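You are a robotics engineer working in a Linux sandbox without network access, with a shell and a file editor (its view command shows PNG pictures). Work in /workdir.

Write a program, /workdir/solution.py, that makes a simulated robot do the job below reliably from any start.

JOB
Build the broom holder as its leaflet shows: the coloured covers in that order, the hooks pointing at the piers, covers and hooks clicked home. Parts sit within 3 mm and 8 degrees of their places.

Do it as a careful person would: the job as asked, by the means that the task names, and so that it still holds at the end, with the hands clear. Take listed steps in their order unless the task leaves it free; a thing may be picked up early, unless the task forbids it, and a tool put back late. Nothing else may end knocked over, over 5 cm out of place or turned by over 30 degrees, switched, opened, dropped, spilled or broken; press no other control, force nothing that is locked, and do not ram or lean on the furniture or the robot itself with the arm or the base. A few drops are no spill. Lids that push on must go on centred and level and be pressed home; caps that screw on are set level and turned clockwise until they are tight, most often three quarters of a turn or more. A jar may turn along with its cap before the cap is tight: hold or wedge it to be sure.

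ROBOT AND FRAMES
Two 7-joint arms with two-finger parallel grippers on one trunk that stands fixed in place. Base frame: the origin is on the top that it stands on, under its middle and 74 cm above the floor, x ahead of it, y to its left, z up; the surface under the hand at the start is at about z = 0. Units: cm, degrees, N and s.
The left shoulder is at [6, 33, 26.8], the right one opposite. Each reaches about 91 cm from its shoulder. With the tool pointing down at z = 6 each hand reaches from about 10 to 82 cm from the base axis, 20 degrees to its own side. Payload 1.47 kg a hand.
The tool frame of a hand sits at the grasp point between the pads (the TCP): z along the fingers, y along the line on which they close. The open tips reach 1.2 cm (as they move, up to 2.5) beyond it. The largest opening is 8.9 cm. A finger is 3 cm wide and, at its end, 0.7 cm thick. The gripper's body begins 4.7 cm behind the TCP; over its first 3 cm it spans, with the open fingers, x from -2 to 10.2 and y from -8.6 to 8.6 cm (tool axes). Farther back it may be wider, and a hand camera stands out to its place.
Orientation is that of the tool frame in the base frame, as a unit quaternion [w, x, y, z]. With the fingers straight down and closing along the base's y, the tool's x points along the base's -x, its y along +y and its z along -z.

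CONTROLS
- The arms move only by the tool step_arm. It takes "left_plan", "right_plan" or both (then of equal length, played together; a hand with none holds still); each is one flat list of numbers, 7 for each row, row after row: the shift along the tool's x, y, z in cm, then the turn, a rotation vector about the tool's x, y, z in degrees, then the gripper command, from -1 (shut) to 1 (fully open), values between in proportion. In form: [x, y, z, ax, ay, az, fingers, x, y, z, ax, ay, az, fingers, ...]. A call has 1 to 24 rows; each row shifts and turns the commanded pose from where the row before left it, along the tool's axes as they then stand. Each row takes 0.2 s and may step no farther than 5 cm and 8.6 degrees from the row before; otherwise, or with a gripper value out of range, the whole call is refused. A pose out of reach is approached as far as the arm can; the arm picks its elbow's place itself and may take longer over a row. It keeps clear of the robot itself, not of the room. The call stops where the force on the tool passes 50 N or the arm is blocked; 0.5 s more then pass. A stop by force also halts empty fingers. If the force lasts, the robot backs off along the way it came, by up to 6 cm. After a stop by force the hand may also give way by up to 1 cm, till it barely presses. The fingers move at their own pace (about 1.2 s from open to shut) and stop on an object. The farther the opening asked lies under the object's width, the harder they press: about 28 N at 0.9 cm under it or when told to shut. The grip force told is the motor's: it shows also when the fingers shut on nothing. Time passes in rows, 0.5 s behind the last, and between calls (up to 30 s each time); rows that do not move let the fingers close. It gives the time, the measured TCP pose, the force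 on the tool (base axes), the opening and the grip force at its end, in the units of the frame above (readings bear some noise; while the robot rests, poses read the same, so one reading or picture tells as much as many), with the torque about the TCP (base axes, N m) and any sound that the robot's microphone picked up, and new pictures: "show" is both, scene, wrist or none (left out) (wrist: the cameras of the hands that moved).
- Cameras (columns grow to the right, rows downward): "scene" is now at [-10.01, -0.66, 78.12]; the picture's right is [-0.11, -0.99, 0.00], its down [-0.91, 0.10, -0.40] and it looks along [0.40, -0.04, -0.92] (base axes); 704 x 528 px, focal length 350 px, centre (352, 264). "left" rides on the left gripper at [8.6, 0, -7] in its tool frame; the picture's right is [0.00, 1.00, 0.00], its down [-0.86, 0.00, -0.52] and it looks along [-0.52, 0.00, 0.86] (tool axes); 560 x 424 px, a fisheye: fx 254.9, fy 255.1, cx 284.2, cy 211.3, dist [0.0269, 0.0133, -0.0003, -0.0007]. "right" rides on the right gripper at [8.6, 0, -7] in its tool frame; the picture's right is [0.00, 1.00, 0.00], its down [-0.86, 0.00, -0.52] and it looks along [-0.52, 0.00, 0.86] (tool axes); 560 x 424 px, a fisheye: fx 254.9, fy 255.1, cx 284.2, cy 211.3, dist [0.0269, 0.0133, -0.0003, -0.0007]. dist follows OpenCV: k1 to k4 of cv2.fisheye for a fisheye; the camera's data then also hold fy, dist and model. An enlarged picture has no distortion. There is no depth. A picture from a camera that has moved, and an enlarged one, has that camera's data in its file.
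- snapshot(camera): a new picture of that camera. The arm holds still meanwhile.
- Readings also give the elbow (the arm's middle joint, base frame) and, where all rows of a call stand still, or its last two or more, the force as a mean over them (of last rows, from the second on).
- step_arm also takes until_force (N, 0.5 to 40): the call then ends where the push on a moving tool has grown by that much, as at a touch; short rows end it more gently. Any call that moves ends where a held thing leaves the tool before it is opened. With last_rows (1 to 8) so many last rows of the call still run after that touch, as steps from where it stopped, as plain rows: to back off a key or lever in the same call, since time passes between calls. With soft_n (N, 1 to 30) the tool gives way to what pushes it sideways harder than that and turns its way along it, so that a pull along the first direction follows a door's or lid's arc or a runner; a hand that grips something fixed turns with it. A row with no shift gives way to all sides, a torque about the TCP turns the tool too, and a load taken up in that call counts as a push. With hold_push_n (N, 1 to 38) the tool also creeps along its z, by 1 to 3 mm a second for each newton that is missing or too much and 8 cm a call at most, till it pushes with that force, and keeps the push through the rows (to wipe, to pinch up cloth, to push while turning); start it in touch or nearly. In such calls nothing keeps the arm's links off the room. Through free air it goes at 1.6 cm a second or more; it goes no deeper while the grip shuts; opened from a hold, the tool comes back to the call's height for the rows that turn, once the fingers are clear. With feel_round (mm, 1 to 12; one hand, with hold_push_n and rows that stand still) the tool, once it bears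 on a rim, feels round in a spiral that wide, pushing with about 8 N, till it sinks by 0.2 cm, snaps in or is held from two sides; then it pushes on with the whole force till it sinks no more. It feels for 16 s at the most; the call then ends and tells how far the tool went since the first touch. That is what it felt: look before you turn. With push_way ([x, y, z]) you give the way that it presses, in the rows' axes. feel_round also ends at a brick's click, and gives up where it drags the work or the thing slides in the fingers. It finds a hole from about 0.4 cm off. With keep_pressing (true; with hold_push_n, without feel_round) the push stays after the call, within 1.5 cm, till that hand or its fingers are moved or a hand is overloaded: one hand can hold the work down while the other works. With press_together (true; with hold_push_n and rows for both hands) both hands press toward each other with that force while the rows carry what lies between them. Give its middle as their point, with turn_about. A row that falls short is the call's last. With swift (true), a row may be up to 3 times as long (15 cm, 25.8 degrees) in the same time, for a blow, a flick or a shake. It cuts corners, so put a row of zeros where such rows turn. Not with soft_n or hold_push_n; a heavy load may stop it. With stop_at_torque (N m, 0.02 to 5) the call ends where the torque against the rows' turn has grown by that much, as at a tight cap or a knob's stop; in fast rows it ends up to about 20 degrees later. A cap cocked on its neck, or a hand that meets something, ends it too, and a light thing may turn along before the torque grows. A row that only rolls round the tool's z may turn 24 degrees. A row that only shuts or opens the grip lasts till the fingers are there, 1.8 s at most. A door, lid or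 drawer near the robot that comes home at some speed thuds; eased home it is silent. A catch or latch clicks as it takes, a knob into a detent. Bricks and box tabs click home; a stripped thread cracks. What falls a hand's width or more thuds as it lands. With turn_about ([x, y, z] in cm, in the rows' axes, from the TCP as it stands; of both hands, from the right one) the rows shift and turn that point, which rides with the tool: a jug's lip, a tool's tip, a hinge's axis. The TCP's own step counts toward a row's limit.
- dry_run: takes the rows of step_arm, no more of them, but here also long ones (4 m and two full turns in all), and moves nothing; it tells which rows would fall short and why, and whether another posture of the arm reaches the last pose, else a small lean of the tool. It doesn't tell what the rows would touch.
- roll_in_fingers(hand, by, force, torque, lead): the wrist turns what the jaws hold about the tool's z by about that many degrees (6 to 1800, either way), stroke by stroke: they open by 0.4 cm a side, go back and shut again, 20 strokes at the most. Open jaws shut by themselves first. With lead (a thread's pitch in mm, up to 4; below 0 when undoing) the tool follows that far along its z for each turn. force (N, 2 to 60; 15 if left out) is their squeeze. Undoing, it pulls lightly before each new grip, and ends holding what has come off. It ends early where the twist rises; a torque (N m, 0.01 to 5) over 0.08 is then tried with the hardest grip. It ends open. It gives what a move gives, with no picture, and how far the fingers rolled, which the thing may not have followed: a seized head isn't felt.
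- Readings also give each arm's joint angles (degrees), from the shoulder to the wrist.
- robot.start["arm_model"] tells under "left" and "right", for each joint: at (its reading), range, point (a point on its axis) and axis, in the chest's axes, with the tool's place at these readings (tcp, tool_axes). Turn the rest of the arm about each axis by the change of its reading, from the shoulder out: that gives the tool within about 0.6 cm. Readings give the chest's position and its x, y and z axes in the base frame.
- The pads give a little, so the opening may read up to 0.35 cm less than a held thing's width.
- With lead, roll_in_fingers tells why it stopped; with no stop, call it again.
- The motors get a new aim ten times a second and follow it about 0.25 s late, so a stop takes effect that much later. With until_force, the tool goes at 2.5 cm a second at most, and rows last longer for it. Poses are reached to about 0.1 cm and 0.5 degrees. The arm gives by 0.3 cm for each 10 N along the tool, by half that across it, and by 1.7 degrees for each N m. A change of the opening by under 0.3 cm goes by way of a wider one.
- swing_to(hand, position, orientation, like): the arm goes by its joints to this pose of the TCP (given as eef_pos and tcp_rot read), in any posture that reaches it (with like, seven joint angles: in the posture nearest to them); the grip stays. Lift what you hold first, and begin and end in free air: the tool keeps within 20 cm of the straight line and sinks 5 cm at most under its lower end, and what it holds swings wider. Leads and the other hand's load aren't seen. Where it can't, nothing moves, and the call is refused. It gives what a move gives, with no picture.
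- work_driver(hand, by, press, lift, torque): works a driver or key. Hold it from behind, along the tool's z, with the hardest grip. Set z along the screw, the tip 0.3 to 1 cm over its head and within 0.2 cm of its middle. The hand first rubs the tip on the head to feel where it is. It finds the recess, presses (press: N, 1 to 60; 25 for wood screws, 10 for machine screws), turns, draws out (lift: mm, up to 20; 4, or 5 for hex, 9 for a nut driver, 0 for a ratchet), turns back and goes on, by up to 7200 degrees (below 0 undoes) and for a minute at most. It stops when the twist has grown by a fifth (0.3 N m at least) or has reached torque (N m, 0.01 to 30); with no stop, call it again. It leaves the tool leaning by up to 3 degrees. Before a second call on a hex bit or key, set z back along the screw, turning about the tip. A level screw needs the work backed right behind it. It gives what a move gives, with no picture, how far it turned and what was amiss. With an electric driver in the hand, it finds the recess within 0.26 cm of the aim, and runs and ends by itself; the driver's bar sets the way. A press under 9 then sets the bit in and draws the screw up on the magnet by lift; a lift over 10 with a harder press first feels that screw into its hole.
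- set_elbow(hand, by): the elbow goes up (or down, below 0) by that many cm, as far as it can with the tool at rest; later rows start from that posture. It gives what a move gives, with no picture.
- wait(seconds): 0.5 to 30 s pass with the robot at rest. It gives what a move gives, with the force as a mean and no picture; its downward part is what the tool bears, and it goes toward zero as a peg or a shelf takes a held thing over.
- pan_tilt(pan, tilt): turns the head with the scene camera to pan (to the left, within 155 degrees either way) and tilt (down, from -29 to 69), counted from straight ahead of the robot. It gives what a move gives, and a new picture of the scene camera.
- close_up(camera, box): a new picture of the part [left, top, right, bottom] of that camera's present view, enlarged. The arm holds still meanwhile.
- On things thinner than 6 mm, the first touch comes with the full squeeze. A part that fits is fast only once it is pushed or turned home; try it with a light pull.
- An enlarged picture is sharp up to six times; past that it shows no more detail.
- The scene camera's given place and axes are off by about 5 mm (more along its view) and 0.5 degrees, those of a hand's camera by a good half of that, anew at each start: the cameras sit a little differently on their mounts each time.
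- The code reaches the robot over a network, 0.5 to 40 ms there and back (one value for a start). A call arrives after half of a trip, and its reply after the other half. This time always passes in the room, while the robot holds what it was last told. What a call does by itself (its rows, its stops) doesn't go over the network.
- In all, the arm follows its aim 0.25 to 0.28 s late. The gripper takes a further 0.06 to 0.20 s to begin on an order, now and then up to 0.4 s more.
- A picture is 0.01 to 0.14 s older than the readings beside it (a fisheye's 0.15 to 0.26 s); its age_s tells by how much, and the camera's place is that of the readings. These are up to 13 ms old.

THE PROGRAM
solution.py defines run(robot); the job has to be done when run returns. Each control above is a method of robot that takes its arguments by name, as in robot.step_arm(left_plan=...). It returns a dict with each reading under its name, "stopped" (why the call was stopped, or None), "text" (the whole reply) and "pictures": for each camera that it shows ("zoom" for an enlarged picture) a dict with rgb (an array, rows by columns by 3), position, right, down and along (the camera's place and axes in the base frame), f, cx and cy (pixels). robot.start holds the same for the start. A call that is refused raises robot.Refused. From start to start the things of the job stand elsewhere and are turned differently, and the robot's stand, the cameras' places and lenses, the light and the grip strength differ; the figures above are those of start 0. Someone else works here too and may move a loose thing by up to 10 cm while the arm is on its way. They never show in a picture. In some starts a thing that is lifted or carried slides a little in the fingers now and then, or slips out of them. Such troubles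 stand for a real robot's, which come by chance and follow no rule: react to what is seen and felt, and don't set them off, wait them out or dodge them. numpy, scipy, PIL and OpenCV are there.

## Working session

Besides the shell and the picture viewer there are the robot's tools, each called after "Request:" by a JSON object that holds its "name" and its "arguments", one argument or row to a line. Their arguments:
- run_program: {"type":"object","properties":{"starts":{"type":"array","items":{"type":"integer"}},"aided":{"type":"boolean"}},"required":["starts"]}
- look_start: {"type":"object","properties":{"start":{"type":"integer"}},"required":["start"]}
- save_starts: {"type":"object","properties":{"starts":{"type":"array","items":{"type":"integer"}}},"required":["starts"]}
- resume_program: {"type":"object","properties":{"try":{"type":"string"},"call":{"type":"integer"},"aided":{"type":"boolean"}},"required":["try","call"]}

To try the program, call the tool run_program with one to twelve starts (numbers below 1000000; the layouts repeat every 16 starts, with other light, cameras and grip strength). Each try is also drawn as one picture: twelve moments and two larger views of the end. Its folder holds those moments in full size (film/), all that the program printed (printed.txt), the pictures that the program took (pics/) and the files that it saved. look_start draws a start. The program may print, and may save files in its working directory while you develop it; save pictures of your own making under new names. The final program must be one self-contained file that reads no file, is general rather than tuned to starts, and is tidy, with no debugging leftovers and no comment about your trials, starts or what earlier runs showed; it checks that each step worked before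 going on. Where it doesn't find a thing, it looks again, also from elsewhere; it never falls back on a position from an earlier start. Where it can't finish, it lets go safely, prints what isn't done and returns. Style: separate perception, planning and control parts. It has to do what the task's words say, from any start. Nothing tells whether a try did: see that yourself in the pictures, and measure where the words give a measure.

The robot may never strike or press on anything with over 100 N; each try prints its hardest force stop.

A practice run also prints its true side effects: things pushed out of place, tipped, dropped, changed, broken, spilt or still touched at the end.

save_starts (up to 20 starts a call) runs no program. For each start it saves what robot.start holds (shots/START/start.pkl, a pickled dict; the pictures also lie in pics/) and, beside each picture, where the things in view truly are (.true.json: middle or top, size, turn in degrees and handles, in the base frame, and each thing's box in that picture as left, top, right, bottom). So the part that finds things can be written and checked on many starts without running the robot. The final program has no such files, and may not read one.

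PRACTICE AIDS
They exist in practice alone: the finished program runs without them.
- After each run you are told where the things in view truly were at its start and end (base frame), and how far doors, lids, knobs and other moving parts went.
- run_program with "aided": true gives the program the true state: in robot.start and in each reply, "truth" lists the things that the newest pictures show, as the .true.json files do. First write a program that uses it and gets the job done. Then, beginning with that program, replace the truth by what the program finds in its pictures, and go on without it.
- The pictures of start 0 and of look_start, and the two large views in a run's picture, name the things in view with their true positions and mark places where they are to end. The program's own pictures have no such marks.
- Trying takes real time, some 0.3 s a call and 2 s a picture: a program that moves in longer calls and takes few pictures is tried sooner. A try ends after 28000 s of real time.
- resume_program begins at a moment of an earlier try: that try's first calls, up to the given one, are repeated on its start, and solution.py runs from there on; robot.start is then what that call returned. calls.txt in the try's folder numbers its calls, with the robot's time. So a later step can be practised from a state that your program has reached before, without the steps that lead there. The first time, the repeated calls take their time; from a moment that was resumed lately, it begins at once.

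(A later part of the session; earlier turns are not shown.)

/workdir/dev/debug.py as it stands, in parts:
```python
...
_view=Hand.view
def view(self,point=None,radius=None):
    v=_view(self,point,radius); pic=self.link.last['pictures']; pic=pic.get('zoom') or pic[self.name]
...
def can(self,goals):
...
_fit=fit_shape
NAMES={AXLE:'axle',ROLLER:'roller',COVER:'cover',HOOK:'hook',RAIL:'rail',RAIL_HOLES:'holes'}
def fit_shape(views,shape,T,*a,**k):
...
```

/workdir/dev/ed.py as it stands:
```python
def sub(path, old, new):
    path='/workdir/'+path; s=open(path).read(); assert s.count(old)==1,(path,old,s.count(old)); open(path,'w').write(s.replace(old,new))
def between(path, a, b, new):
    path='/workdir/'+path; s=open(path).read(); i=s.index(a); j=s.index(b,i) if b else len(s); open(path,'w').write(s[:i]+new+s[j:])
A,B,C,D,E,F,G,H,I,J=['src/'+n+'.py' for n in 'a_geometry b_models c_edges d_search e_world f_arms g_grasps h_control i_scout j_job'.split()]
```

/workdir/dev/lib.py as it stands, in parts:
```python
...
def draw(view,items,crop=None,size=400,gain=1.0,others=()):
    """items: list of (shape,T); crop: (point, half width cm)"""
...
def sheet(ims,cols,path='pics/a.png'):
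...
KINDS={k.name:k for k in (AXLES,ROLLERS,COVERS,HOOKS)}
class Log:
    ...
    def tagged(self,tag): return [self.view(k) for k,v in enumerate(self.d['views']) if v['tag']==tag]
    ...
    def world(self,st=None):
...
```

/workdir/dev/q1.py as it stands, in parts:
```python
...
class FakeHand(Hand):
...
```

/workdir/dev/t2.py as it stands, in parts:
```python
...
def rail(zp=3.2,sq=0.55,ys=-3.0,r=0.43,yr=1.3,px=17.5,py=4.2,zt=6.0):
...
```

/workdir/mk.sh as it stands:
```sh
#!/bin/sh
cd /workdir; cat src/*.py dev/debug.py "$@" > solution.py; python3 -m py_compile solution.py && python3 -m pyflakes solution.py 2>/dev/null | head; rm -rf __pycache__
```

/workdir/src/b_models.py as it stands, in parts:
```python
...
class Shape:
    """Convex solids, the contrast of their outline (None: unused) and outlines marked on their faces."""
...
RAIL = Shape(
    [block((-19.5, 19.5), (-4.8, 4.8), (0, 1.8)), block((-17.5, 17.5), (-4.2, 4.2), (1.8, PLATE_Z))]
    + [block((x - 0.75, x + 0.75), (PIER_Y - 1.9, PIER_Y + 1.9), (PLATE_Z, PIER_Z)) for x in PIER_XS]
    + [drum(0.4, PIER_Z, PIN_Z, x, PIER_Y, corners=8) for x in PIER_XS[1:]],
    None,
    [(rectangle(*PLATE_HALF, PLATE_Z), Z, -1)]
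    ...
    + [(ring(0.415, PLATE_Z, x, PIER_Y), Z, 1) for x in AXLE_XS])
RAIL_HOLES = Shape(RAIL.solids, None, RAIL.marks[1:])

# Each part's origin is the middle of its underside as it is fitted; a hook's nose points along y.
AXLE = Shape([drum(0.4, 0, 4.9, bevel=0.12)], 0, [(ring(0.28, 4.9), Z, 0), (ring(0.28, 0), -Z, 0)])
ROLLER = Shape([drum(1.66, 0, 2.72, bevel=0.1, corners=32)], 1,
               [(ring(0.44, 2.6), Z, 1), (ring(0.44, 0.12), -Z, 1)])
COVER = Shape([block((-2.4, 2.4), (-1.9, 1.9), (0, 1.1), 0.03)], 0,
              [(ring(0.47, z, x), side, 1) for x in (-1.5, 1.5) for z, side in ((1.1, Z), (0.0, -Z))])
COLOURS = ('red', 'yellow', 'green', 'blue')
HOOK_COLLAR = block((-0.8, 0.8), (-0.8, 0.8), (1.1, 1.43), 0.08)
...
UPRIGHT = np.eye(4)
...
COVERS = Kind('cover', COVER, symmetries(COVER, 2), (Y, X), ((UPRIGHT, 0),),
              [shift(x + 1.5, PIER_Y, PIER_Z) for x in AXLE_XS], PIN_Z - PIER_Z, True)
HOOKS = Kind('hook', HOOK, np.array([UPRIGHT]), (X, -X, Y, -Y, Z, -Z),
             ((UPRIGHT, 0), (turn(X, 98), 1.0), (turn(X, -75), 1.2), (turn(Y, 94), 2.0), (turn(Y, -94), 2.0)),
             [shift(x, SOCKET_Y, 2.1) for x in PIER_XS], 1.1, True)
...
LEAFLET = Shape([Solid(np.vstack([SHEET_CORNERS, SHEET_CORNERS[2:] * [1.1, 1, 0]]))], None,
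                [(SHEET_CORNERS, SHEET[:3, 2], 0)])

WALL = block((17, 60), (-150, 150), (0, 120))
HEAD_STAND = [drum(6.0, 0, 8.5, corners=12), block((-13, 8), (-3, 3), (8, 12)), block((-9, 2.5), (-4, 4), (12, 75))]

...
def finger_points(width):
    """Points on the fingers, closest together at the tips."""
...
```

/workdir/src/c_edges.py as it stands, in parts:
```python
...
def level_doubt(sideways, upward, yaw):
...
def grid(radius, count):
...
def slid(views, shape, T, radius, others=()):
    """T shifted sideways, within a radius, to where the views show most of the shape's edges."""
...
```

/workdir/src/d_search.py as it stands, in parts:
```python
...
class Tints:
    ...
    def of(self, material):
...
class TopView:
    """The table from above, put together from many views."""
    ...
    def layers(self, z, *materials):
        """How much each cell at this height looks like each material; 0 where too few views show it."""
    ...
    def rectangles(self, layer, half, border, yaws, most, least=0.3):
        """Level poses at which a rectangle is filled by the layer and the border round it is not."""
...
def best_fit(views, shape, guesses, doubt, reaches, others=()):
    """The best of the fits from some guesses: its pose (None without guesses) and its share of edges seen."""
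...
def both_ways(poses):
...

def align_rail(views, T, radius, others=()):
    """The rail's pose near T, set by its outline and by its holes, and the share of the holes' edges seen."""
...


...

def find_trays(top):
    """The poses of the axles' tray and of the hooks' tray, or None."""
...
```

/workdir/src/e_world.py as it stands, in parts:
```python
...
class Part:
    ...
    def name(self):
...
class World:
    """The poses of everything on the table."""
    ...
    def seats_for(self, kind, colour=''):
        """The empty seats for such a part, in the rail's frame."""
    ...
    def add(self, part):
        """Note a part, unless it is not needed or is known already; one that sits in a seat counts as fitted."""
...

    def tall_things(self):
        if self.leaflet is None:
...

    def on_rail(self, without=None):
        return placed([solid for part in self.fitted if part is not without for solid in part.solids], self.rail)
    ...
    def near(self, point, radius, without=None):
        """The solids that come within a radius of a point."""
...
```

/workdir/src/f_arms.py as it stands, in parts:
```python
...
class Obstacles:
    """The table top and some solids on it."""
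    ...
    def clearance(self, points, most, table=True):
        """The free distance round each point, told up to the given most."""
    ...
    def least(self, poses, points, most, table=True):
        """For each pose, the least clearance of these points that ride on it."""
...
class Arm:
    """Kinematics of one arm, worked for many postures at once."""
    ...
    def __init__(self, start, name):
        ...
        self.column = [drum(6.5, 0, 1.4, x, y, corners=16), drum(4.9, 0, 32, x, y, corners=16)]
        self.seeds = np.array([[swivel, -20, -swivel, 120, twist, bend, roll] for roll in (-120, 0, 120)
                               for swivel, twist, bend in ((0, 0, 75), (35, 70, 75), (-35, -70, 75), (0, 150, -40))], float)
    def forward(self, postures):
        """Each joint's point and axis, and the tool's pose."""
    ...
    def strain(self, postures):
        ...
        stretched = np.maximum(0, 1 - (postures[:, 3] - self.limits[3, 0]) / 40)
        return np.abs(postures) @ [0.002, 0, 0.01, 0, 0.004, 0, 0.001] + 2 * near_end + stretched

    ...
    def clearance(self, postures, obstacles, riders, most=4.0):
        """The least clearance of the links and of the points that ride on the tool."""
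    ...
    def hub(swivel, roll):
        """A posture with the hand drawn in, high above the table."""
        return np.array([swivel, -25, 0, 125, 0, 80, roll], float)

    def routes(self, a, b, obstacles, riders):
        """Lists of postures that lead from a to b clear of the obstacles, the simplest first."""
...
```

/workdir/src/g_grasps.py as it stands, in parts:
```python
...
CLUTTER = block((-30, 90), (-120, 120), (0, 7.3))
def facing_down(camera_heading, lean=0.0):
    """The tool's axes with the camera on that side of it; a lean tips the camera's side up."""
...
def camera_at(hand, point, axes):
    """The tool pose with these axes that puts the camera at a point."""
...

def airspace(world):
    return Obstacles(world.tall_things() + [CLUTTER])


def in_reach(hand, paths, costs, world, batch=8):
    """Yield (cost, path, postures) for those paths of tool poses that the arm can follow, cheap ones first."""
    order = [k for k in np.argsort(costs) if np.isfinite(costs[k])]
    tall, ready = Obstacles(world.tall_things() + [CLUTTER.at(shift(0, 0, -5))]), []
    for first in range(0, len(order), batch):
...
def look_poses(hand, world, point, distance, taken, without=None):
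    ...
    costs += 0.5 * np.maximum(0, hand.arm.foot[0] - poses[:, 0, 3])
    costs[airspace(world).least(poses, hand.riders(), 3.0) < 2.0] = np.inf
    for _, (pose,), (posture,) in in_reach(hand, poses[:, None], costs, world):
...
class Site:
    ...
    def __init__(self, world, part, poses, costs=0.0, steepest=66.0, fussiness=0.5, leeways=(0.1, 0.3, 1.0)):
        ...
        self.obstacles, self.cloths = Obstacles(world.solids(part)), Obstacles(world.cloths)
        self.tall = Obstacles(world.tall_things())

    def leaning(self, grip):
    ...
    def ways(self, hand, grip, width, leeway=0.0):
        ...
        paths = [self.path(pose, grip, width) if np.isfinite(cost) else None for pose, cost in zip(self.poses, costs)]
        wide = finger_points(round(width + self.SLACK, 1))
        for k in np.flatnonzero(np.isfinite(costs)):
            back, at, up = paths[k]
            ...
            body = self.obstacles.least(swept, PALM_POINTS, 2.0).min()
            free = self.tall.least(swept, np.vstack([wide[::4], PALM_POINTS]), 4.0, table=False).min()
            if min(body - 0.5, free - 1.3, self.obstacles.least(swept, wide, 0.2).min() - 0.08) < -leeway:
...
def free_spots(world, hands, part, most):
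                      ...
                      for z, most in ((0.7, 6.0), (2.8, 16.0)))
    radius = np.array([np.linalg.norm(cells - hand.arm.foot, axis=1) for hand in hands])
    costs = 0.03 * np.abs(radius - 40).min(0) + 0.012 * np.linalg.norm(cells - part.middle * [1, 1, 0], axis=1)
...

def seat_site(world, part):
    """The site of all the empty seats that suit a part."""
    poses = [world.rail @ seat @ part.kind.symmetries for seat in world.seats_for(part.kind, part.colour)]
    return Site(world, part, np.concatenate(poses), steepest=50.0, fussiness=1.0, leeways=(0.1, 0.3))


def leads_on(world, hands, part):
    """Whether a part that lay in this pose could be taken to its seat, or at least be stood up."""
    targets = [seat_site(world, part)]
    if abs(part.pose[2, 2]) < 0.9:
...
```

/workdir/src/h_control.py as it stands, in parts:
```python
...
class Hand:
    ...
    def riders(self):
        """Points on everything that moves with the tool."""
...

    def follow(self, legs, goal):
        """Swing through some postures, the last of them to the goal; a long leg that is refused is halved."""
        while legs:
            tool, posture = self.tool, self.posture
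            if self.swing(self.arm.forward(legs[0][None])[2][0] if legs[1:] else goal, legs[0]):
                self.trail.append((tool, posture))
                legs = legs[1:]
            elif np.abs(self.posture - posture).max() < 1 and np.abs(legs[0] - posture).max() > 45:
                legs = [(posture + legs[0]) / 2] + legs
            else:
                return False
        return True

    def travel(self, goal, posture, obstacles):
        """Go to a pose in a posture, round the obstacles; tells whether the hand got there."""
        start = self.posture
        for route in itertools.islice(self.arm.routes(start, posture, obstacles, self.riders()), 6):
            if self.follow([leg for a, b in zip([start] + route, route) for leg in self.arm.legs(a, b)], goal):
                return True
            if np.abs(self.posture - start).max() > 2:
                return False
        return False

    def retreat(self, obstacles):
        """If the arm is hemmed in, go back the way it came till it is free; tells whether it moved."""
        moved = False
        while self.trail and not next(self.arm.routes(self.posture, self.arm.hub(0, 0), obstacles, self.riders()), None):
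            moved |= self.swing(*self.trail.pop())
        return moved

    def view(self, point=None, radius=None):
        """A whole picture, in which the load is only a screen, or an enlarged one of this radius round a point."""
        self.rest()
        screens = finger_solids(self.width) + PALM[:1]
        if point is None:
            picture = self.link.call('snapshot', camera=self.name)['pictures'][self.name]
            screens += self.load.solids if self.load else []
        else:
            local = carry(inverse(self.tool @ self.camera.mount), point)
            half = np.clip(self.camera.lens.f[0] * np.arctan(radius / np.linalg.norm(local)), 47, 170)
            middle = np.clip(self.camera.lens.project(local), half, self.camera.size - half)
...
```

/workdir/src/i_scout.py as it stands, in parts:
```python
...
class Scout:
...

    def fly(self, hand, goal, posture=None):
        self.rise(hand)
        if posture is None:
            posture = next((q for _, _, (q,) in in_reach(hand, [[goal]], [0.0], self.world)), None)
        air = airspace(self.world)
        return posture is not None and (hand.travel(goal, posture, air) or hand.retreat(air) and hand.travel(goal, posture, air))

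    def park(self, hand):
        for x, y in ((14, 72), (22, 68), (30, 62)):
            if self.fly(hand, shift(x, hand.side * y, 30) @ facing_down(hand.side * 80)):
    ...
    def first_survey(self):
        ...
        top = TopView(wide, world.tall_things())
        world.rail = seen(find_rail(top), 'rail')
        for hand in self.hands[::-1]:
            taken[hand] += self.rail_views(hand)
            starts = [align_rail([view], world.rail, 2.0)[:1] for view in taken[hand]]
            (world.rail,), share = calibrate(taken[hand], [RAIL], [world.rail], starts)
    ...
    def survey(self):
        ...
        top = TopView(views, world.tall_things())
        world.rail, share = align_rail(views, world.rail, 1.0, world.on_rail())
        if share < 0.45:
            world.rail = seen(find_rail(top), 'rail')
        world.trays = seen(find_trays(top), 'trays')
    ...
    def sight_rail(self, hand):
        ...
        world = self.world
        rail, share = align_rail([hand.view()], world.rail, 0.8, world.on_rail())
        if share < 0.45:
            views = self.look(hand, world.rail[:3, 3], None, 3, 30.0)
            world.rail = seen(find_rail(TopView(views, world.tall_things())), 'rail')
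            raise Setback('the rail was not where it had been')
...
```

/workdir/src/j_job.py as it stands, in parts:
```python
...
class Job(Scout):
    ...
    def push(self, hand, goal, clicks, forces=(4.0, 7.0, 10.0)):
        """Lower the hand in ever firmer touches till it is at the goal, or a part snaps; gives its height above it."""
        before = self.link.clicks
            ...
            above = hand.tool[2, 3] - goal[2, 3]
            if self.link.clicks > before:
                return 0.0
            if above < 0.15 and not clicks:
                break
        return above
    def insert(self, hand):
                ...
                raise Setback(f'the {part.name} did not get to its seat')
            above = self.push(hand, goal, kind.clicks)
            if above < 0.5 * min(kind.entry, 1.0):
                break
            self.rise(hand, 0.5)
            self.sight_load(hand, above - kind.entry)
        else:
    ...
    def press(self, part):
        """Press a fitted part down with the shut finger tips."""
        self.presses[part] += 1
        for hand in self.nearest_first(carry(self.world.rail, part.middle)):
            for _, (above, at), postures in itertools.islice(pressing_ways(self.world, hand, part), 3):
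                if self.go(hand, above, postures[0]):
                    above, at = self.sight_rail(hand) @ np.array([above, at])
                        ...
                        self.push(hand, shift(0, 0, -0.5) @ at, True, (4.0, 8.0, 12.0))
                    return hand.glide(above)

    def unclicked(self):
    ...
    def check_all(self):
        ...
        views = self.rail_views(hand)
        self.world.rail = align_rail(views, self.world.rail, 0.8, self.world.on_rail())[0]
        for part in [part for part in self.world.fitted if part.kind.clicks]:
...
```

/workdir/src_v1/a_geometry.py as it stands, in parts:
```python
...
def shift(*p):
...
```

```bash
cd /workdir && cp -r src src_v2 && python3 - <<'E'
exec(open('/workdir/dev/ed.py').read())
# --- models
sub(B,"RAIL_HOLES = Shape(RAIL.solids, None, RAIL.marks[1:])\n","")
sub(B,"COLOURS = (","COVER_TOP = rectangle(2.4, 1.9, 1.1)\nCOLOURS = (")
sub(B,"WALL = block((17, 60), (-150, 150), (0, 120))\n",
"""# Kept clear of, in the leaflet's frame: the walls behind and beside the table, and the shelf above it.
WALLS = [block((17, 60), (-150, 150), (0, 120)), block((-120, 60), (-150, -86), (0, 120))]
SHELF = block((-4, 60), (-150, 150), (64, 120))
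""")
sub(B,"((UPRIGHT, 0), (turn(X, 98)","((turn(X, 3), 0), (turn(X, 98)")
# --- rail
between(D,"def align_rail(","def find_trays(",'''def align_rail(views, shape, T, radius):
    """The rail's pose near T, set by its outline and then by its details, and the share of the details' edges seen."""
    doubt, details = level_doubt(1, 0.001, 3), Shape(shape.solids, None, shape.marks[1:])
    T = fit_shape(views, shape, T, doubt, (0.6 * radius, 0.4))[0]
    T = fit_shape(views, shape, slid(views, details, T, radius), doubt, (0.4, 0.2, 0.1))[0]
    return T, fit_shape(views, details, T, doubt, (0.2,))[1]


def find_rail(top, shape):
    """The pose of the rail with what is fitted to it, or None; each view has its own vote on how it lies."""
    white, wood, *parts = top.layers(2.5, 'white', 'wood', 'black', *COLOURS)
    layer = np.max([white, wood] + (parts if len(shape.solids) > len(RAIL.solids) else []), 0)
    guesses = both_ways(top.rectangles(layer, (19.5, 4.8), 1.5, np.arange(0, 180, 3), 2, 0.2))
    fits = [align_rail([view], shape, T, 2.0) for T in guesses for view in top.views]
    votes = [sum(share for other, share in fits if (np.array(gap(T, other)) < (1.2, 4)).all()) for T, _ in fits]
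    return align_rail(top.views, shape, fits[np.argmax(votes)][0], 2.0)[0] if fits else None


''')
between(E,"    def tall_things(self):","    def on_rail(",'''    def by_leaflet(self, solids):
        """Solids given in the leaflet's frame; till it is found, it is taken to stand as near as it can."""
        return placed(solids, shift(42, 14, 0) if self.leaflet is None else self.leaflet)

    def tall_things(self):
        anywhere = Solid([[x, y, z] for x, z in ((0, 0), (15, 26), (20, 26), (20, 0)) for y in (-90, 90)])
        return self.fixtures + self.by_leaflet(WALLS + ([anywhere] if self.leaflet is None else LEAFLET.solids))

    def assembly(self):
        """The rail with all that is fitted to it, as one shape."""
        tops = [(carry(part.pose, COVER_TOP), Z, 0) for part in self.fitted if part.kind is COVERS]
        return Shape(RAIL.solids + [solid for part in self.fitted for solid in part.solids], None, RAIL.marks + tops)

''')
sub(I,"world.rail = seen(find_rail(top), 'rail')\n        for hand","world.rail = seen(find_rail(top, RAIL), 'rail')\n        for hand")
sub(I,"align_rail([view], world.rail, 2.0)","align_rail([view], RAIL, world.rail, 2.0)")
sub(I,"""align_rail(views, world.rail, 1.0, world.on_rail())
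        if share < 0.45:
            world.rail = seen(find_rail(top), 'rail')""","""align_rail(views, world.assembly(), world.rail, 1.0)
        if share < 0.45:
            world.rail = seen(find_rail(top, world.assembly()), 'rail')""")
sub(I,"""align_rail([hand.view()], world.rail, 0.8, world.on_rail())
        if share < 0.45:""","""align_rail([hand.view()], world.assembly(), world.rail, 0.8)
        if share < 0.52:""")
sub(I,"find_rail(TopView(views, world.tall_things()))","find_rail(TopView(views, world.tall_things()), world.assembly())")
sub(J,"align_rail(views, self.world.rail, 0.8, self.world.on_rail())","align_rail(views, self.world.assembly(), self.world.rail, 0.8)")
# --- obstacles
sub(F,"        self.seeds = np","        self.other_arm = drum(10.5, 18, 64, x, -y, corners=12)\n        self.seeds = np")
sub(F,"+ 2 * near_end + stretched","+ 2 * near_end + stretched + 0.6 * (postures[:, 5] < 0)")
sub(G,'''def airspace(world):
    return Obstacles(world.tall_things() + [CLUTTER])
''','''def barriers(world, hand):
    """What a hand's whole arm has to keep clear of."""
    return world.tall_things() + world.by_leaflet([SHELF]) + [hand.arm.other_arm]


def airspace(world, hand):
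    return Obstacles(barriers(world, hand) + [CLUTTER])
''')
sub(G,"Obstacles(world.tall_things() + [CLUTTER.at(","Obstacles(barriers(world, hand) + [CLUTTER.at(")
sub(G,"costs[airspace(world).least","costs[airspace(world, hand).least")
sub(G,"        self.tall = Obstacles(world.tall_things())\n","")
sub(G,"        wide = finger_points(round(width + self.SLACK, 1))\n        for k in","        wide, tall = finger_points(round(width + self.SLACK, 1)), Obstacles(barriers(self.world, hand))\n        for k in")
sub(G,"free = self.tall.least","free = tall.least")
between(G,"def seat_site(","def leads_on(",'''def seat_site(world, part):
    """The site of all the empty seats that suit a part; those far from the hooks' tray are filled first."""
    seats = [world.rail @ seat for seat in world.seats_for(part.kind, part.colour)]
    poses = np.concatenate([seat @ part.kind.symmetries for seat in seats])
    far = np.linalg.norm(poses[:, :2, 3] - world.trays[1][:2, 3], axis=1) * (part.kind is HOOKS)
    return Site(world, part, poses, 0.03 * (far.max() - far), steepest=50.0, fussiness=1.0, leeways=(0.1, 0.3))


''')
between(I,"    def fly(","    def park(",'''    def fly(self, hand, goal, posture=None):
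        self.rise(hand)
        air = airspace(self.world, hand)
        if posture is None and air.least(goal[None], hand.riders(), 3.0)[0] > 2.0:
            posture = next((q for _, _, (q,) in in_reach(hand, [[goal]], [0.0], self.world)), None)
        return posture is not None and (hand.travel(goal, posture, air) or hand.retreat(air) and hand.travel(goal, posture, air))

''')
sub(I,"((14, 72), (22, 68), (30, 62))","((14, 72), (22, 67), (30, 62), (34, 57))")
between(H,"    def follow(","    def view(",'''    def follow(self, legs, goal):
        """Swing through some postures, the last of them to the goal, or else back to the start.

        A long leg that is refused is halved.
        """
        passed = []
        while legs:
            tool, posture = self.tool, self.posture
            arrived = self.swing(self.arm.forward(legs[0][None])[2][0] if legs[1:] else goal, legs[0])
            moved = np.abs(self.posture - posture).max() > 1
            passed += [(tool, posture)] * int(moved)
            if arrived:
                legs = legs[1:]
            elif not moved and np.abs(legs[0] - posture).max() > 45:
                legs = [(posture + legs[0]) / 2] + legs
            else:
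                while passed and self.swing(*passed.pop()):
                    pass
                return False
        self.trail += passed
        return True

    def travel(self, goal, posture, obstacles):
        """Go to a pose in a posture, round the obstacles; tells whether the hand got there."""
        start = self.posture
        for route in itertools.islice(self.arm.routes(start, posture, obstacles, self.riders()), 4):
            if self.follow([leg for a, b in zip([start] + route, route) for leg in self.arm.legs(a, b)], goal):
                return True
            if np.abs(self.posture - start).max() > 8:
                return False
        return False

    def retreat(self, obstacles):
        """Draw the arm in; if it is hemmed in, it first goes back the way it came.  Tells whether it moved."""
        start, hub = self.posture, self.arm.hub(0, 0)
        for _ in range(6):
            if self.travel(self.arm.forward(hub[None])[2][0], hub, obstacles) or not self.trail:
                break
            self.swing(*self.trail.pop())
        return np.abs(self.posture - start).max() > 8

''')
# --- fitting
sub(J,'''        """Lower the hand in ever firmer touches till it is at the goal, or a part snaps; gives its height above it."""''',
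'''        """Lower the hand in ever firmer touches till it is at the goal or a part snaps; gives its height above the goal.

        The hand stays bearing lightly on a part that has snapped, so that it does not pull it out again.
        """''')
sub(J,"""            if self.link.clicks > before:
                return 0.0
""","""            if self.link.clicks > before:
                hand.glide(shift(0, 0, -0.15) @ hand.aim)
                return 0.0
""")
sub(J,"""            above = self.push(hand, goal, kind.clicks)
            if above < 0.5 * min(kind.entry, 1.0):
                break
""","""            clicks = self.link.clicks
            above = self.push(hand, goal, kind.clicks)
            if abs(above - 0.05) < 0.42 and (self.link.clicks > clicks or not kind.clicks or aside.any()):
                break
""")
sub(J,"self.sight_load(hand, above - kind.entry)","self.sight_load(hand, above - kind.entry if above > 0.5 else None)")
sub(J,"""        self.presses[part] += 1
        for hand in""","""        for hand in""")
sub(J,"""                    return hand.glide(above)
""","""                    self.presses[part] += 1
                    return hand.glide(above)
        self.presses[part] += 1
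""")
sub('dev/debug.py',",RAIL:'rail',RAIL_HOLES:'holes'}",",RAIL:'rail'}")
E
cat > dev/r2.py <<'E'
exec(open('/workdir/dev/lib.py').read())
for s in sys.argv[1:]:
    L=Log('016_start'+s); ims=[]
    evs=[e for e in L.events if e['name']=='sight_rail']
    early=[e['after']['rail'] for e in evs if 8<=len(e['before']['fitted'])<=12]
    ref=nudge(early[0],np.median([difference(T,early[0]) for T in early],0))
    for e in L.events:
        vs=L.tagged(e['tag'])
        if e['name']=='sight_rail' and len(vs)>1: vs=vs[1:]
        elif e['name']=='survey': vs=[v for v in vs if v.point is None]
        else: continue
        w=L.world(e['before'] if e['before']['rail'] is not None else e['after']); t=time.time()
        T=find_rail(TopView(vs,w.tall_things()),w.assembly())
        print(s,e['tag'],len(vs),len(w.fitted),None if T is None else difference(T,ref)[[0,1,5]].round(2),'%.1fs'%(time.time()-t))
E
timeout 550 python3 dev/r2.py 228 229 227 230
```

```text
228 survey0 12 0 [-0.05  0.05  0.18] 6.7s
228 sight_rail183 3 15 [-0.01 -0.08  0.23] 3.1s
228 sight_rail185 3 15 [ 0.   -0.12  0.28] 3.0s
228 sight_rail193 3 15 [ 0.02 -0.11  0.22] 3.2s
228 sight_rail198 3 15 [ 0.02 -0.05 -0.02] 3.1s
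228 sight_rail200 3 15 [-0.  -0.1 -0. ] 3.3s
228 sight_rail205 3 15 [ 0.08 -0.07  0.3 ] 3.3s
228 sight_rail210 3 15 [ 0.12 -0.06  0.2 ] 3.2s
228 sight_rail212 3 15 [-0.07  7.85  0.26] 3.1s
228 sight_rail238 3 16 [-0.07 -0.14  0.13] 2.9s
228 sight_rail294 3 17 [-0.16 -0.1  -0.02] 3.3s
229 survey0 12 0 [-0.06  0.07  0.  ] 6.0s
229 sight_rail173 3 16 [   2.77   -5.08 -179.77] 3.0s
229 sight_rail177 3 16 [   2.58   -5.05 -178.01] 3.0s
229 sight_rail209 3 16 [   3.36   -4.74 -174.06] 2.9s
227 survey0 12 0 [-0.09 -0.06  0.03] 6.5s
227 sight_rail213 3 16 [ 0.13  0.09 -0.32] 3.1s
227 sight_rail220 3 16 [-0.24  0.39 -0.54] 2.8s
227 survey223 12 16 [-0.24  0.42 -0.27] 7.4s
227 survey233 12 16 [-0.23  0.43 -0.33] 8.3s
230 survey0 12 0 [-0.07  0.05 -0.11] 6.6s
```

```bash
cd /workdir && cat > dev/r3.py <<'E'
exec(open('/workdir/dev/lib.py').read())
ims=[]
for s,tag in (('229','sight_rail173'),('228','sight_rail212')):
    L=Log('016_start'+s); e=next(e for e in L.events if e['tag']==tag); vs=L.tagged(tag)[1:]; w=L.world(e['before'])
    top=TopView(vs,w.tall_things()); white,wood,*parts=top.layers(2.5,'white','wood','black',*COLOURS)
    for layer in (np.maximum(white,wood),np.max([white,wood]+parts,0)):
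        g=top.rectangles(layer,(19.5,4.8),1.5,np.arange(0,180,3),2,0.2); print([difference(T,w.rail)[[0,1,5]].round(1) for T in g])
        ims.append(cv2.cvtColor(cv2.resize((255*np.clip(layer,0,1)).astype(np.uint8)[::-1,::-1][20:,150:434],(340,340)),cv2.COLOR_GRAY2BGR))
    ims+=[draw(v,[],size=340) for v in vs]
sheet(ims,5)
E
timeout 200 python3 dev/r3.py
```

```text
[]
[array([  0.6,   2.3, 179.9]), array([  0.6,  -5.4, 179.9])]
[array([-2.2,  1.4, -1. ])]
[array([-2.2,  1.1, -1. ]), array([-2.2,  8.9, -1. ])]
```

View /workdir/pics/a.png

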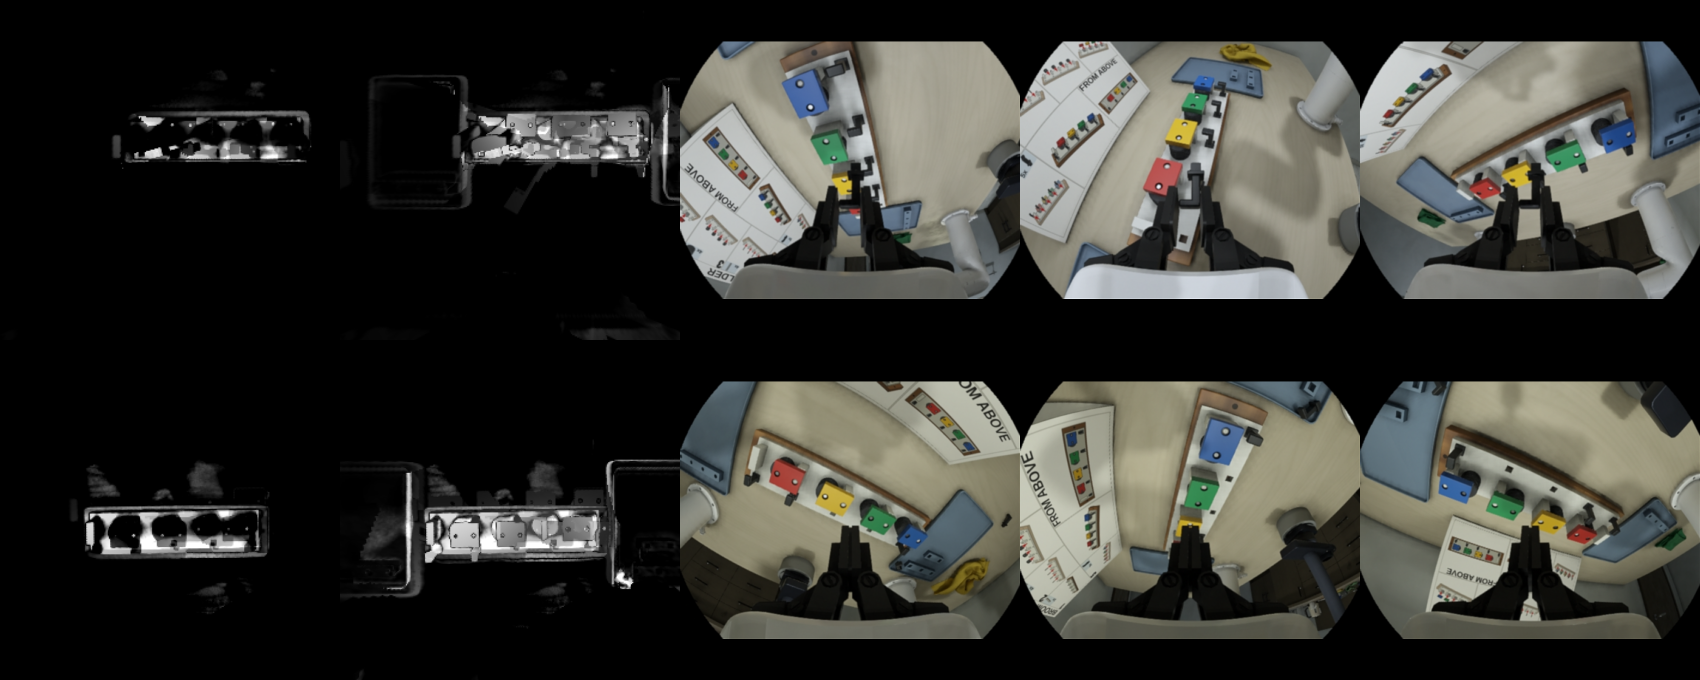

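```bash
cd /workdir && python3 - <<'E'
exec(open('/workdir/dev/ed.py').read())
between(D,"def find_rail(","def find_trays(",'''def find_rail(top, shape):
    """The pose of the rail with what is fitted to it, or None; each view has its own vote on how it lies."""
    loaded = len(shape.solids) > len(RAIL.solids)
    layer = top.layers(2.5, 'white', 'wood', *('black', *COLOURS) * loaded).max(0)
    guesses = both_ways(top.rectangles(layer, (19.5, 4.8), 1.5, np.arange(0, 180, 3), 2, 0.2))
    if loaded:
        guesses = [best_fit(top.views, shape, [T @ shift(*offset) for offset in grid(2.2, 3)],
                            level_doubt(2, 0.001, 4), (1.2, 0.6, 0.3))[0] for T in guesses]
    votes = [sum(align_rail([view], shape, T, 2.0)[1] for view in top.views) for T in guesses]
    return align_rail(top.views, shape, guesses[np.argmax(votes)], 2.0)[0] if guesses else None


''')
E
timeout 550 python3 dev/r2.py 228 229 227; cat dev/q6.py
```

```text
228 survey0 12 0 [-0.05  0.05  0.18] 5.5s
228 sight_rail183 3 15 [-0.01 -0.08  0.23] 7.4s
228 sight_rail185 3 15 [ 0.   -0.12  0.28] 7.4s
228 sight_rail193 3 15 [ 0.02 -0.11  0.22] 7.7s
228 sight_rail198 3 15 [ 0.02 -0.05 -0.02] 7.3s
228 sight_rail200 3 15 [-0.  -0.1 -0. ] 7.0s
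228 sight_rail205 3 15 [ 0.08 -0.07  0.29] 7.6s
228 sight_rail210 3 15 [ 0.12 -0.06  0.19] 7.5s
228 sight_rail212 3 15 [ 0.04 -0.11  0.06] 6.8s
228 sight_rail238 3 16 [-0.06 -0.13  0.11] 7.2s
228 sight_rail294 3 17 [-0.15 -0.1  -0.03] 8.4s
229 survey0 12 0 [-0.06  0.07  0.  ] 5.0s
229 sight_rail173 3 16 [-0.08 -0.09  0.04] 7.2s
229 sight_rail177 3 16 [-0.05 -0.09  0.22] 6.9s
229 sight_rail209 3 16 [-0.01  0.01 -0.15] 7.3s
227 survey0 12 0 [-0.09 -0.06  0.03] 5.6s
227 sight_rail213 3 16 [ -5.55   0.88 179.15] 6.7s
227 sight_rail220 3 16 [-0.24  0.39 -0.54] 7.2s
227 survey223 12 16 [-0.24  0.42 -0.27] 21.1s
227 survey233 12 16 [-0.23  0.43 -0.34] 24.1s
exec(open('/workdir/dev/lib.py').read())
ims=[]
for run,ns in (('016_start227',(52,55,75)),('016_start228',(52,75,85,55,88))):
  L=Log(run)
  for n in ns:
    e=L.events[n]; 
    if e['name']=='sits_home': v=L.view(e['fits'][0][1][0]); T=e['fits'][0][2]
    else:
        v=L.tagged(e['tag'])[0]; T=v.tool@e['load'][0][1]
    ims.append(draw(v,[(ROLLER,T)],(carry(T,ROLLER.middle),2.6),350,2.0))
sheet(ims,4)
```

```bash
cd /workdir && python3 - <<'E'
exec(open('/workdir/dev/ed.py').read())
between(D,"def find_rail(","def find_trays(",'''def find_rail(top, shape=RAIL, last=None):
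    """The rail's pose, or None; each view has its own vote on how it lies.

    A rail that was seen before has not been turned round, but what is fitted to it blurs its outline.
    """
    layer = top.layers(2.5, 'white', 'wood', *() if last is None else ('black', *COLOURS)).max(0)
    guesses = both_ways(top.rectangles(layer, (19.5, 4.8), 1.5, np.arange(0, 180, 3), 2, 0.2))
    if last is not None:
        guesses = [best_fit(top.views, shape, [T @ shift(*offset) for offset in grid(2.2, 3)], level_doubt(2, 0.001, 4),
                            (1.2, 0.6, 0.3))[0] for T in guesses + [last] if T[:3, 0] @ last[:3, 0] > 0]
    votes = [sum(align_rail([view], shape, T, 2.0)[1] for view in top.views) for T in guesses]
    return align_rail(top.views, shape, guesses[np.argmax(votes)], 2.0)[0] if guesses else None


''')
sub(I,"find_rail(top, RAIL)","find_rail(top)")
sub(I,"find_rail(top, world.assembly())","find_rail(top, world.assembly(), world.rail)")
sub(I,"world.tall_things()), world.assembly())","world.tall_things()), world.assembly(), world.rail)")
sub('dev/r2.py',"w.assembly())","*(() if e['tag']=='survey0' else (w.assembly(),shift(5,7,0)@w.rail)))")
E
timeout 250 python3 dev/r2.py 227 229; python3 -c "
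import json
print([t for t in json.load(open('shots/0/pics/000_scene.true.json'))['things'] if 'roller' in t['name']][:2])"
cat > dev/q7.py <<'E'
exec(open('/workdir/dev/lib.py').read())
data=[]
for s in (227,228,229,230):
    L=Log(f'016_start{s}')
    for e in L.events:
        if e['name'] in('sits_home','confirm') and e['fits'] and e['fits'][-1][0]=='roller':
            f=e['fits'][-1]; v=L.view(f[1][0]); w=L.world(e['before']); T=f[2].copy() if e['name']=='sits_home' else f[3].copy()
            others=[x for x in w.near(T[:3,3],12) if x.clearance(carry(T,(1.0,0,1.3)))>0]
            data.append((e['name'],v,T,others))
print(len(data))
def mk(r,b,h,z0=0): return Shape([drum(r,z0,h,bevel=b,corners=32)],1,[(ring(0.44,h-0.12),Z,1),(ring(0.44,0.12),-Z,1)])
for r,b,h in [(1.66,0.1,2.72),(1.68,0.1,2.72),(1.7,0.1,2.72),(1.68,0.05,2.72),(1.7,0.05,2.72),(1.66,0.02,2.72),(1.68,0.02,2.68),(1.68,0.05,2.66),(1.7,0.1,2.76),(1.7,0.05,2.66),(1.7,0.15,2.76)]:
    S=mk(r,b,h); out={'sits_home':[],'confirm':[]}
    for n,v,T,o in data:
        T1,s1=fit_shape([v],S,T,level_doubt(0.3,0.001,1),(0.15,0.08),o)
        T2,s2=fit_shape([v],S,T,[0.1,0.1,0.3,2,2,3],(0.3,0.15,0.08),o)
        out[n].append([s1,s2,*np.abs(difference(T2,T)[:2]),difference(T2,T)[2]])
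    print(r,b,h,{k:np.mean(x,0).round(3) for k,x in out.items()},np.max(np.array(out['sits_home'])[:,4]).round(2))
E
timeout 300 python3 dev/q7.py
```

```text
227 survey0 12 0 [-0.09 -0.06  0.03] 7.2s
227 sight_rail213 3 16 [ 0.39  0.28 -2.99] 6.5s
227 sight_rail220 3 16 [ -5.91   1.26 179.27] 6.6s
227 survey223 12 16 [ -2.12  -1.64 179.61] 17.9s
227 survey233 12 16 [-0.23  0.43 -0.34] 17.1s
229 survey0 12 0 [-0.06  0.07  0.  ] 5.9s
229 sight_rail173 3 16 [-0.08 -0.09  0.04] 5.8s
229 sight_rail177 3 16 [-0.05 -0.09  0.22] 5.5s
229 sight_rail209 3 16 [-0.01  0.01 -0.15] 4.9s
[{'name': 'rubber roller', 'centre': [4.3, 13.4, 1.4], 'size': [3.3, 3.3, 2.7], 'yaw': 140.0, 'tilt': 0, 'foot_top_z': [0.0, 2.7], 'box': [275, 342, 292, 360]}, {'name': 'rubber roller', 'centre': [38.1, 6.4, 1.4], 'size': [3.3, 3.3, 2.7], 'yaw': 0.0, 'tilt': 0, 'foot_top_z': [0.0, 2.7], 'box': [299, 207, 314, 224]}]
32
1.66 0.1 2.72 {'sits_home': array([0.619, 0.823, 0.04 , 0.046, 0.179]), 'confirm': array([0.623, 0.844, 0.05 , 0.075, 0.18 ])} 0.29
1.68 0.1 2.72 {'sits_home': array([0.766, 0.892, 0.035, 0.033, 0.121]), 'confirm': array([0.829, 0.927, 0.027, 0.049, 0.109])} 0.19
1.7 0.1 2.72 {'sits_home': array([0.898, 0.902, 0.03 , 0.037, 0.043]), 'confirm': array([0.941, 0.951, 0.01 , 0.015, 0.014])} 0.11
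1.68 0.05 2.72 {'sits_home': array([0.833, 0.86 , 0.029, 0.032, 0.062]), 'confirm': array([ 0.879,  0.878,  0.009,  0.022, -0.014])} 0.14
1.7 0.05 2.72 {'sits_home': array([0.827, 0.86 , 0.027, 0.038, 0.007]), 'confirm': array([ 0.856,  0.894,  0.021,  0.025, -0.075])} 0.1
1.66 0.02 2.72 {'sits_home': array([0.741, 0.768, 0.027, 0.028, 0.062]), 'confirm': array([ 0.789,  0.792,  0.011,  0.023, -0.011])} 0.19
1.68 0.02 2.68 {'sits_home': array([0.816, 0.848, 0.028, 0.032, 0.071]), 'confirm': array([ 0.85 ,  0.851,  0.013,  0.025, -0.029])} 0.16
1.68 0.05 2.66 {'sits_home': array([0.768, 0.885, 0.031, 0.03 , 0.122]), 'confirm': array([0.819, 0.893, 0.016, 0.029, 0.072])} 0.19
1.7 0.1 2.76 {'sits_home': array([0.882, 0.89 , 0.031, 0.041, 0.004]), 'confirm': array([ 0.921,  0.946,  0.014,  0.021, -0.038])} 0.09
1.7 0.05 2.66 {'sits_home': array([0.888, 0.904, 0.03 , 0.04 , 0.052]), 'confirm': array([ 0.91 ,  0.919,  0.014,  0.019, -0.007])} 0.16
1.7 0.15 2.76 {'sits_home': array([0.882, 0.903, 0.031, 0.033, 0.057]), 'confirm': array([0.922, 0.955, 0.015, 0.025, 0.052])} 0.12
```

```bash
cd /workdir && sed -i 's/drum(1.66, 0, 2.72, bevel=0.1, corners=32)/drum(1.7, 0, 2.72, bevel=0.1, corners=32)/' src/b_models.py && cat > dev/q8.py <<'E'
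exec(open('/workdir/dev/lib.py').read())
data={'cover':[],'hook':[]}
for s in (227,228,229,230):
    L=Log(f'016_start{s}')
    for e in L.events:
        if e['name'] in('sits_home','confirm') and e['fits'] and e['fits'][-1][0] in data and len(e['fits'][-1][1])==1 and e['fits'][-1][4]>0.6:
            f=e['fits'][-1]; v=L.view(f[1][0]); w=L.world(e['before']); T=f[2].copy() if e['name']=='sits_home' else f[3].copy()
            sh=KINDS[f[0]].shape
            for p in w.loose+w.fitted:
                P=p.pose if p in w.loose else w.rail@p.pose
                if p.kind.name==f[0] and np.linalg.norm(carry(P,sh.middle)-carry(T,sh.middle))<1: me=p
            data[f[0]].append((e['name'],v,T,w.near(T[:3,3],12,me)))
def mk(a,b,h,bev,r=0.47): return Shape([block((-a,a),(-b,b),(0,h),bev)],0,[(ring(r,z,x),side,1) for x in (-1.5,1.5) for z,side in ((h,Z),(0.0,-Z))])
for P in [(2.4,1.9,1.1,0.03),(2.38,1.88,1.1,0.03),(2.4,1.9,1.1,0.08),(2.4,1.9,1.06,0.03),(2.4,1.9,1.1,0.12),(2.37,1.87,1.07,0.03),(2.4,1.9,1.1,0.08,0.45),(2.4,1.9,1.1,0.08,0.5)]:
    S=mk(*P); out={'sits_home':[],'confirm':[]}
    for n,v,T,o in data['cover']:
        T1,s1=fit_shape([v],S,T,level_doubt(0.3,0.001,1),(0.15,0.08),o)
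        T2,s2=fit_shape([v],S,T,[0.1,0.1,0.3,2,2,3],(0.3,0.15,0.08),o)
        out[n].append([s1,s2,*np.abs(difference(T2,T)[:2]),difference(T2,T)[2]])
    print(P,{k:np.mean(x,0).round(3) for k,x in out.items()})
E
timeout 300 python3 dev/q8.py
```

```text
(2.4, 1.9, 1.1, 0.03) {'sits_home': array([ 0.743,  0.902,  0.044,  0.065, -0.118]), 'confirm': array([ 0.844,  0.933,  0.025,  0.055, -0.114])}
(2.38, 1.88, 1.1, 0.03) {'sits_home': array([ 0.885,  0.904,  0.029,  0.034, -0.02 ]), 'confirm': array([0.934, 0.942, 0.008, 0.016, 0.014])}
(2.4, 1.9, 1.1, 0.08) {'sits_home': array([ 0.848,  0.922,  0.035,  0.047, -0.061]), 'confirm': array([ 0.907,  0.942,  0.016,  0.037, -0.044])}
(2.4, 1.9, 1.06, 0.03) {'sits_home': array([ 0.854,  0.939,  0.041,  0.059, -0.078]), 'confirm': array([ 0.91 ,  0.945,  0.022,  0.049, -0.067])}
(2.4, 1.9, 1.1, 0.12) {'sits_home': array([ 0.827,  0.906,  0.029,  0.034, -0.007]), 'confirm': array([0.861, 0.918, 0.01 , 0.022, 0.007])}
(2.37, 1.87, 1.07, 0.03) {'sits_home': array([0.883, 0.927, 0.027, 0.043, 0.057]), 'confirm': array([0.868, 0.945, 0.014, 0.026, 0.114])}
(2.4, 1.9, 1.1, 0.08, 0.45) {'sits_home': array([ 0.83 ,  0.885,  0.034,  0.045, -0.054]), 'confirm': array([ 0.854,  0.886,  0.014,  0.035, -0.036])}
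(2.4, 1.9, 1.1, 0.08, 0.5) {'sits_home': array([ 0.836,  0.889,  0.034,  0.045, -0.055]), 'confirm': array([ 0.886,  0.913,  0.015,  0.036, -0.041])}
```

```bash
cd /workdir && sed -i 's/block((-2.4, 2.4), (-1.9, 1.9), (0, 1.1), 0.03)/block((-2.38, 2.38), (-1.88, 1.88), (0, 1.1), 0.03)/; s/COVER_TOP = rectangle(2.4, 1.9, 1.1)/COVER_TOP = rectangle(2.38, 1.88, 1.1)/' src/b_models.py && ./mk.sh && cat > dev/names.py <<'E'
# poor man's pyflakes: undefined and unused global names
import ast,builtins,glob,symtable
src=''.join(open(f).read() for f in sorted(glob.glob('/workdir/src/*.py')))
top=symtable.symtable(src,'s','exec'); defined={s.get_name() for s in top.get_symbols() if s.is_assigned() or s.is_imported() or s.is_namespace()}
used=set()
def walk(t):
    for s in t.get_symbols():
        if s.is_referenced() and (s.is_global() or t is top): used.add(s.get_name())
        if t is not top and t.get_type()=='function' and s.is_local() and not s.is_referenced() and s.get_name() not in('_','self','.0') and not any(s.get_name() in [x.get_name() for x in c.get_symbols()] for c in t.get_children()): print('unused local',t.get_name(),s.get_name())
    for c in t.get_children(): walk(c)
walk(top)
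print('undefined',used-defined-set(dir(builtins))); print('unused',defined-used)
tree=ast.parse(src); attrs={n.attr for n in ast.walk(tree) if isinstance(n,ast.Attribute)}
print('unused methods',[f.name for c in ast.walk(tree) if isinstance(c,ast.ClassDef) for f in c.body if isinstance(f,ast.FunctionDef) and f.name not in attrs and not f.name.startswith('__')])
print('longest line',max(map(len,src.splitlines())),'lines',len(src.splitlines()))
E
python3 dev/names.py; cat dev/q1.py | head -30
```

```text
unused local rectangle half_x
unused local rectangle half_y
unused local rectangle z
unused local rectangle x
unused local rectangle y
unused local block inward
unused local drum x
unused local drum y
unused local drum corners
unused local placed T
unused local symmetries spins
unused local tray_shape hole
unused local finger_solids link
unused local genexpr spacing
unused local fit_shape shape
unused local fit_shape others
unused local edges_shown normals
unused local edges_shown contrast
unused local edges_shown pixels
unused local __init__ screens
unused local rectangles best
unused local best_fit views
unused local best_fit shape
unused local best_fit doubt
unused local best_fit reaches
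unused local best_fit others
unused local find_trays shape
unused local find_cloths labels
unused local find_spots material
unused local distinct_turns spins
unused local likeliest_pose judged
unused local seats_for colour
unused local seats_for taken
unused local on_rail without
unused local lying without
unused local near point
unused local near radius
unused local link_centres forearm
unused local clear_between tcp
unused local above radius
unused local opening tool
unused local opening width
unused local pressing_ways top
unused local plan command
unused local begin y
unused local lambda pose
undefined set()
unused {'PIER_Y', 'run', 'SOCKET_Y'}
unused methods []
longest line 133 lines 2229
exec(open('/workdir/dev/lib.py').read())
class FakeHand(Hand):
    def __init__(self,start,name):
        self.name=name; self.arm=Arm(start,name); self.side=np.sign(self.arm.foot[1]); self.load=None
        self.q=np.array([-self.side*20.,-15,0,125,0,70,0]); self.w=8.9
    posture=property(lambda s:s.q); tool=property(lambda s:s.arm.forward(s.q[None])[2][0]); width=property(lambda s:s.w)
if __name__=='__main__':
  for run,n in (('014_start225',53),('014_start226',63)):
    L=Log(run); e=L.events[n]; w=L.world(e['before']); h=FakeHand(L.d['start'],'left')
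    print(h.arm.limits.T)
    v=L.tagged(L.events[n-1]['tag'])[0]; print(v.tool, e['load'])
    h.load=Part(ROLLERS,e['load'][0][1]); h.w=3.3
    for c,p,q in in_reach(h,[[v.tool]],[0.0],w): print(c,q); h.q=q[0]
    site=seat_site(w,h.load)
    for width in (3.1,3.2,3.3,3.4):
        print(width,np.isfinite(site.crowding(inverse(h.load.pose),width)).sum(),[ (round(c,2),q[2].round()) for c,p,q in itertools.islice(site.ways(h,inverse(h.load.pose),width),2)])
```

```bash
cd /workdir && sed -i '/unused local/d' dev/names.py && cat > dev/q9.py <<'E'
exec(open('/workdir/dev/q1.py').read().split("if __name__")[0])
L=Log('016_start228')
for name in('left','right'):
    h=FakeHand(L.d['start'],name); h.camera=L.view(0).source
    w=World(HEAD_STAND+Arm(L.d['start'],'left').column+Arm(L.d['start'],'right').column)
    for lf in (None,shift(43,12,0),shift(55,-15,0)):
        w.leaflet=lf; air=airspace(w,h)
        def ok(goal):
            c=air.least(goal[None],h.riders(),3.0)[0]; q=next((q for _,_,(q,) in in_reach(h,[[goal]],[0.0],w)),None)
            return f'{c:.1f}'+('' if q is not None else 'X')
        hub=h.arm.hub(0,0)
        print(name,None if lf is None else lf[:2,3],'park',[ok(shift(x,h.side*y,30)@facing_down(h.side*80)) for x,y in ((14, 72), (22, 67), (30, 62), (34, 57))],
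          'survey',[ok(camera_at(h,np.array([x,h.side*y,z]),facing_down(h.side*c,l))) for x,y,z,c,l in Scout.SURVEY],'hub',h.arm.forward(hub[None])[2][0][:3,3].round(),h.arm.clearance(hub[None],air,h.riders()))
    for x,y in ((14, 72), (22, 67), (30, 62), (34, 57)):
        w.leaflet=shift(55,-15,0); q=next((q for _,_,(q,) in in_reach(h,[[shift(x,h.side*y,30)@facing_down(h.side*80)]],[0.0],w)),None)
        print(q.round(),h.arm.forward(q[None])[0][0,2:4].round().ravel())
E
timeout 300 python3 dev/q9.py
```

```text
left None park ['3.0', '3.0', '3.0', '3.0'] survey ['3.0', '3.0', '3.0', '3.0', '3.0', '3.0'] hub [41. 33. 33.] [1.79]
left [43. 12.] park ['3.0', '3.0', '3.0', '3.0'] survey ['3.0', '3.0', '3.0', '3.0', '3.0', '3.0'] hub [41. 33. 33.] [1.79]
left [ 55. -15.] park ['3.0', '3.0', '3.0', '3.0'] survey ['3.0', '3.0', '3.0', '3.0', '3.0', '3.0'] hub [41. 33. 33.] [4.]
[-78. -16.   0. 121.   0.  74.   2.] [ 4. 25. 55.  5. 30. 56.]
[-65. -20.   0. 125.   0.  75.  15.] [ 2. 24. 54.  4. 28. 56.]
[-51. -20.   0. 125.   0.  75.  30.] [-0. 25. 54.  3. 29. 56.]
[-40. -21.  -0. 126.  -0.  75.  40.] [-2. 26. 54.  2. 29. 56.]
right None park ['-11.1X', '-6.1X', '-1.1', '3.0'] survey ['3.0', '3.0', '3.0', '3.0', '3.0', '3.0'] hub [ 41. -33.  33.] [1.788]
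right [43. 12.] park ['-9.1X', '-4.1', '0.9', '3.0'] survey ['3.0', '3.0', '3.0', '3.0', '3.0', '3.0'] hub [ 41. -33.  33.] [1.788]
right [ 55. -15.] park ['3.0', '3.0', '3.0', '3.0'] survey ['3.0', '3.0', '3.0', '3.0', '3.0', '3.0'] hub [ 41. -33.  33.] [4.]
[-78. -16.   0. 121.   0.  74.   2.] [  4. -25.  55.   5. -30.  56.]
[-65. -20.   0. 125.   0.  75.  15.] [  2. -24.  54.   4. -28.  56.]
[-51. -20.   0. 125.   0.  75.  30.] [ -0. -25.  54.   3. -29.  56.]
[-40. -21.  -0. 126.  -0.  75.  40.] [ -2. -26.  54.   2. -29.  56.]
```

```bash
cd /workdir && python3 - <<'E'
exec(open('/workdir/dev/ed.py').read())
sub(F,"drum(10.5, 18, 64, x, -y, corners=12)","Solid(np.vstack([ring(10, 18, x, -y, 12), ring(10, 62, x - 2, -0.82 * y, 12)]))  # as it is parked")
sub(F,"[swivel, -25, 0, 125, 0, 80, roll]","[swivel, -27, 0, 134, 0, 73, roll]")
E
timeout 300 python3 dev/q9.py | grep hub | cut -c1-20,130-; ./mk.sh
```

```text
left None park ['3.0
left [43. 12.] park 
left [ 55. -15.] par
right None park ['-1
right [43. 12.] park
right [ 55. -15.] pa
```

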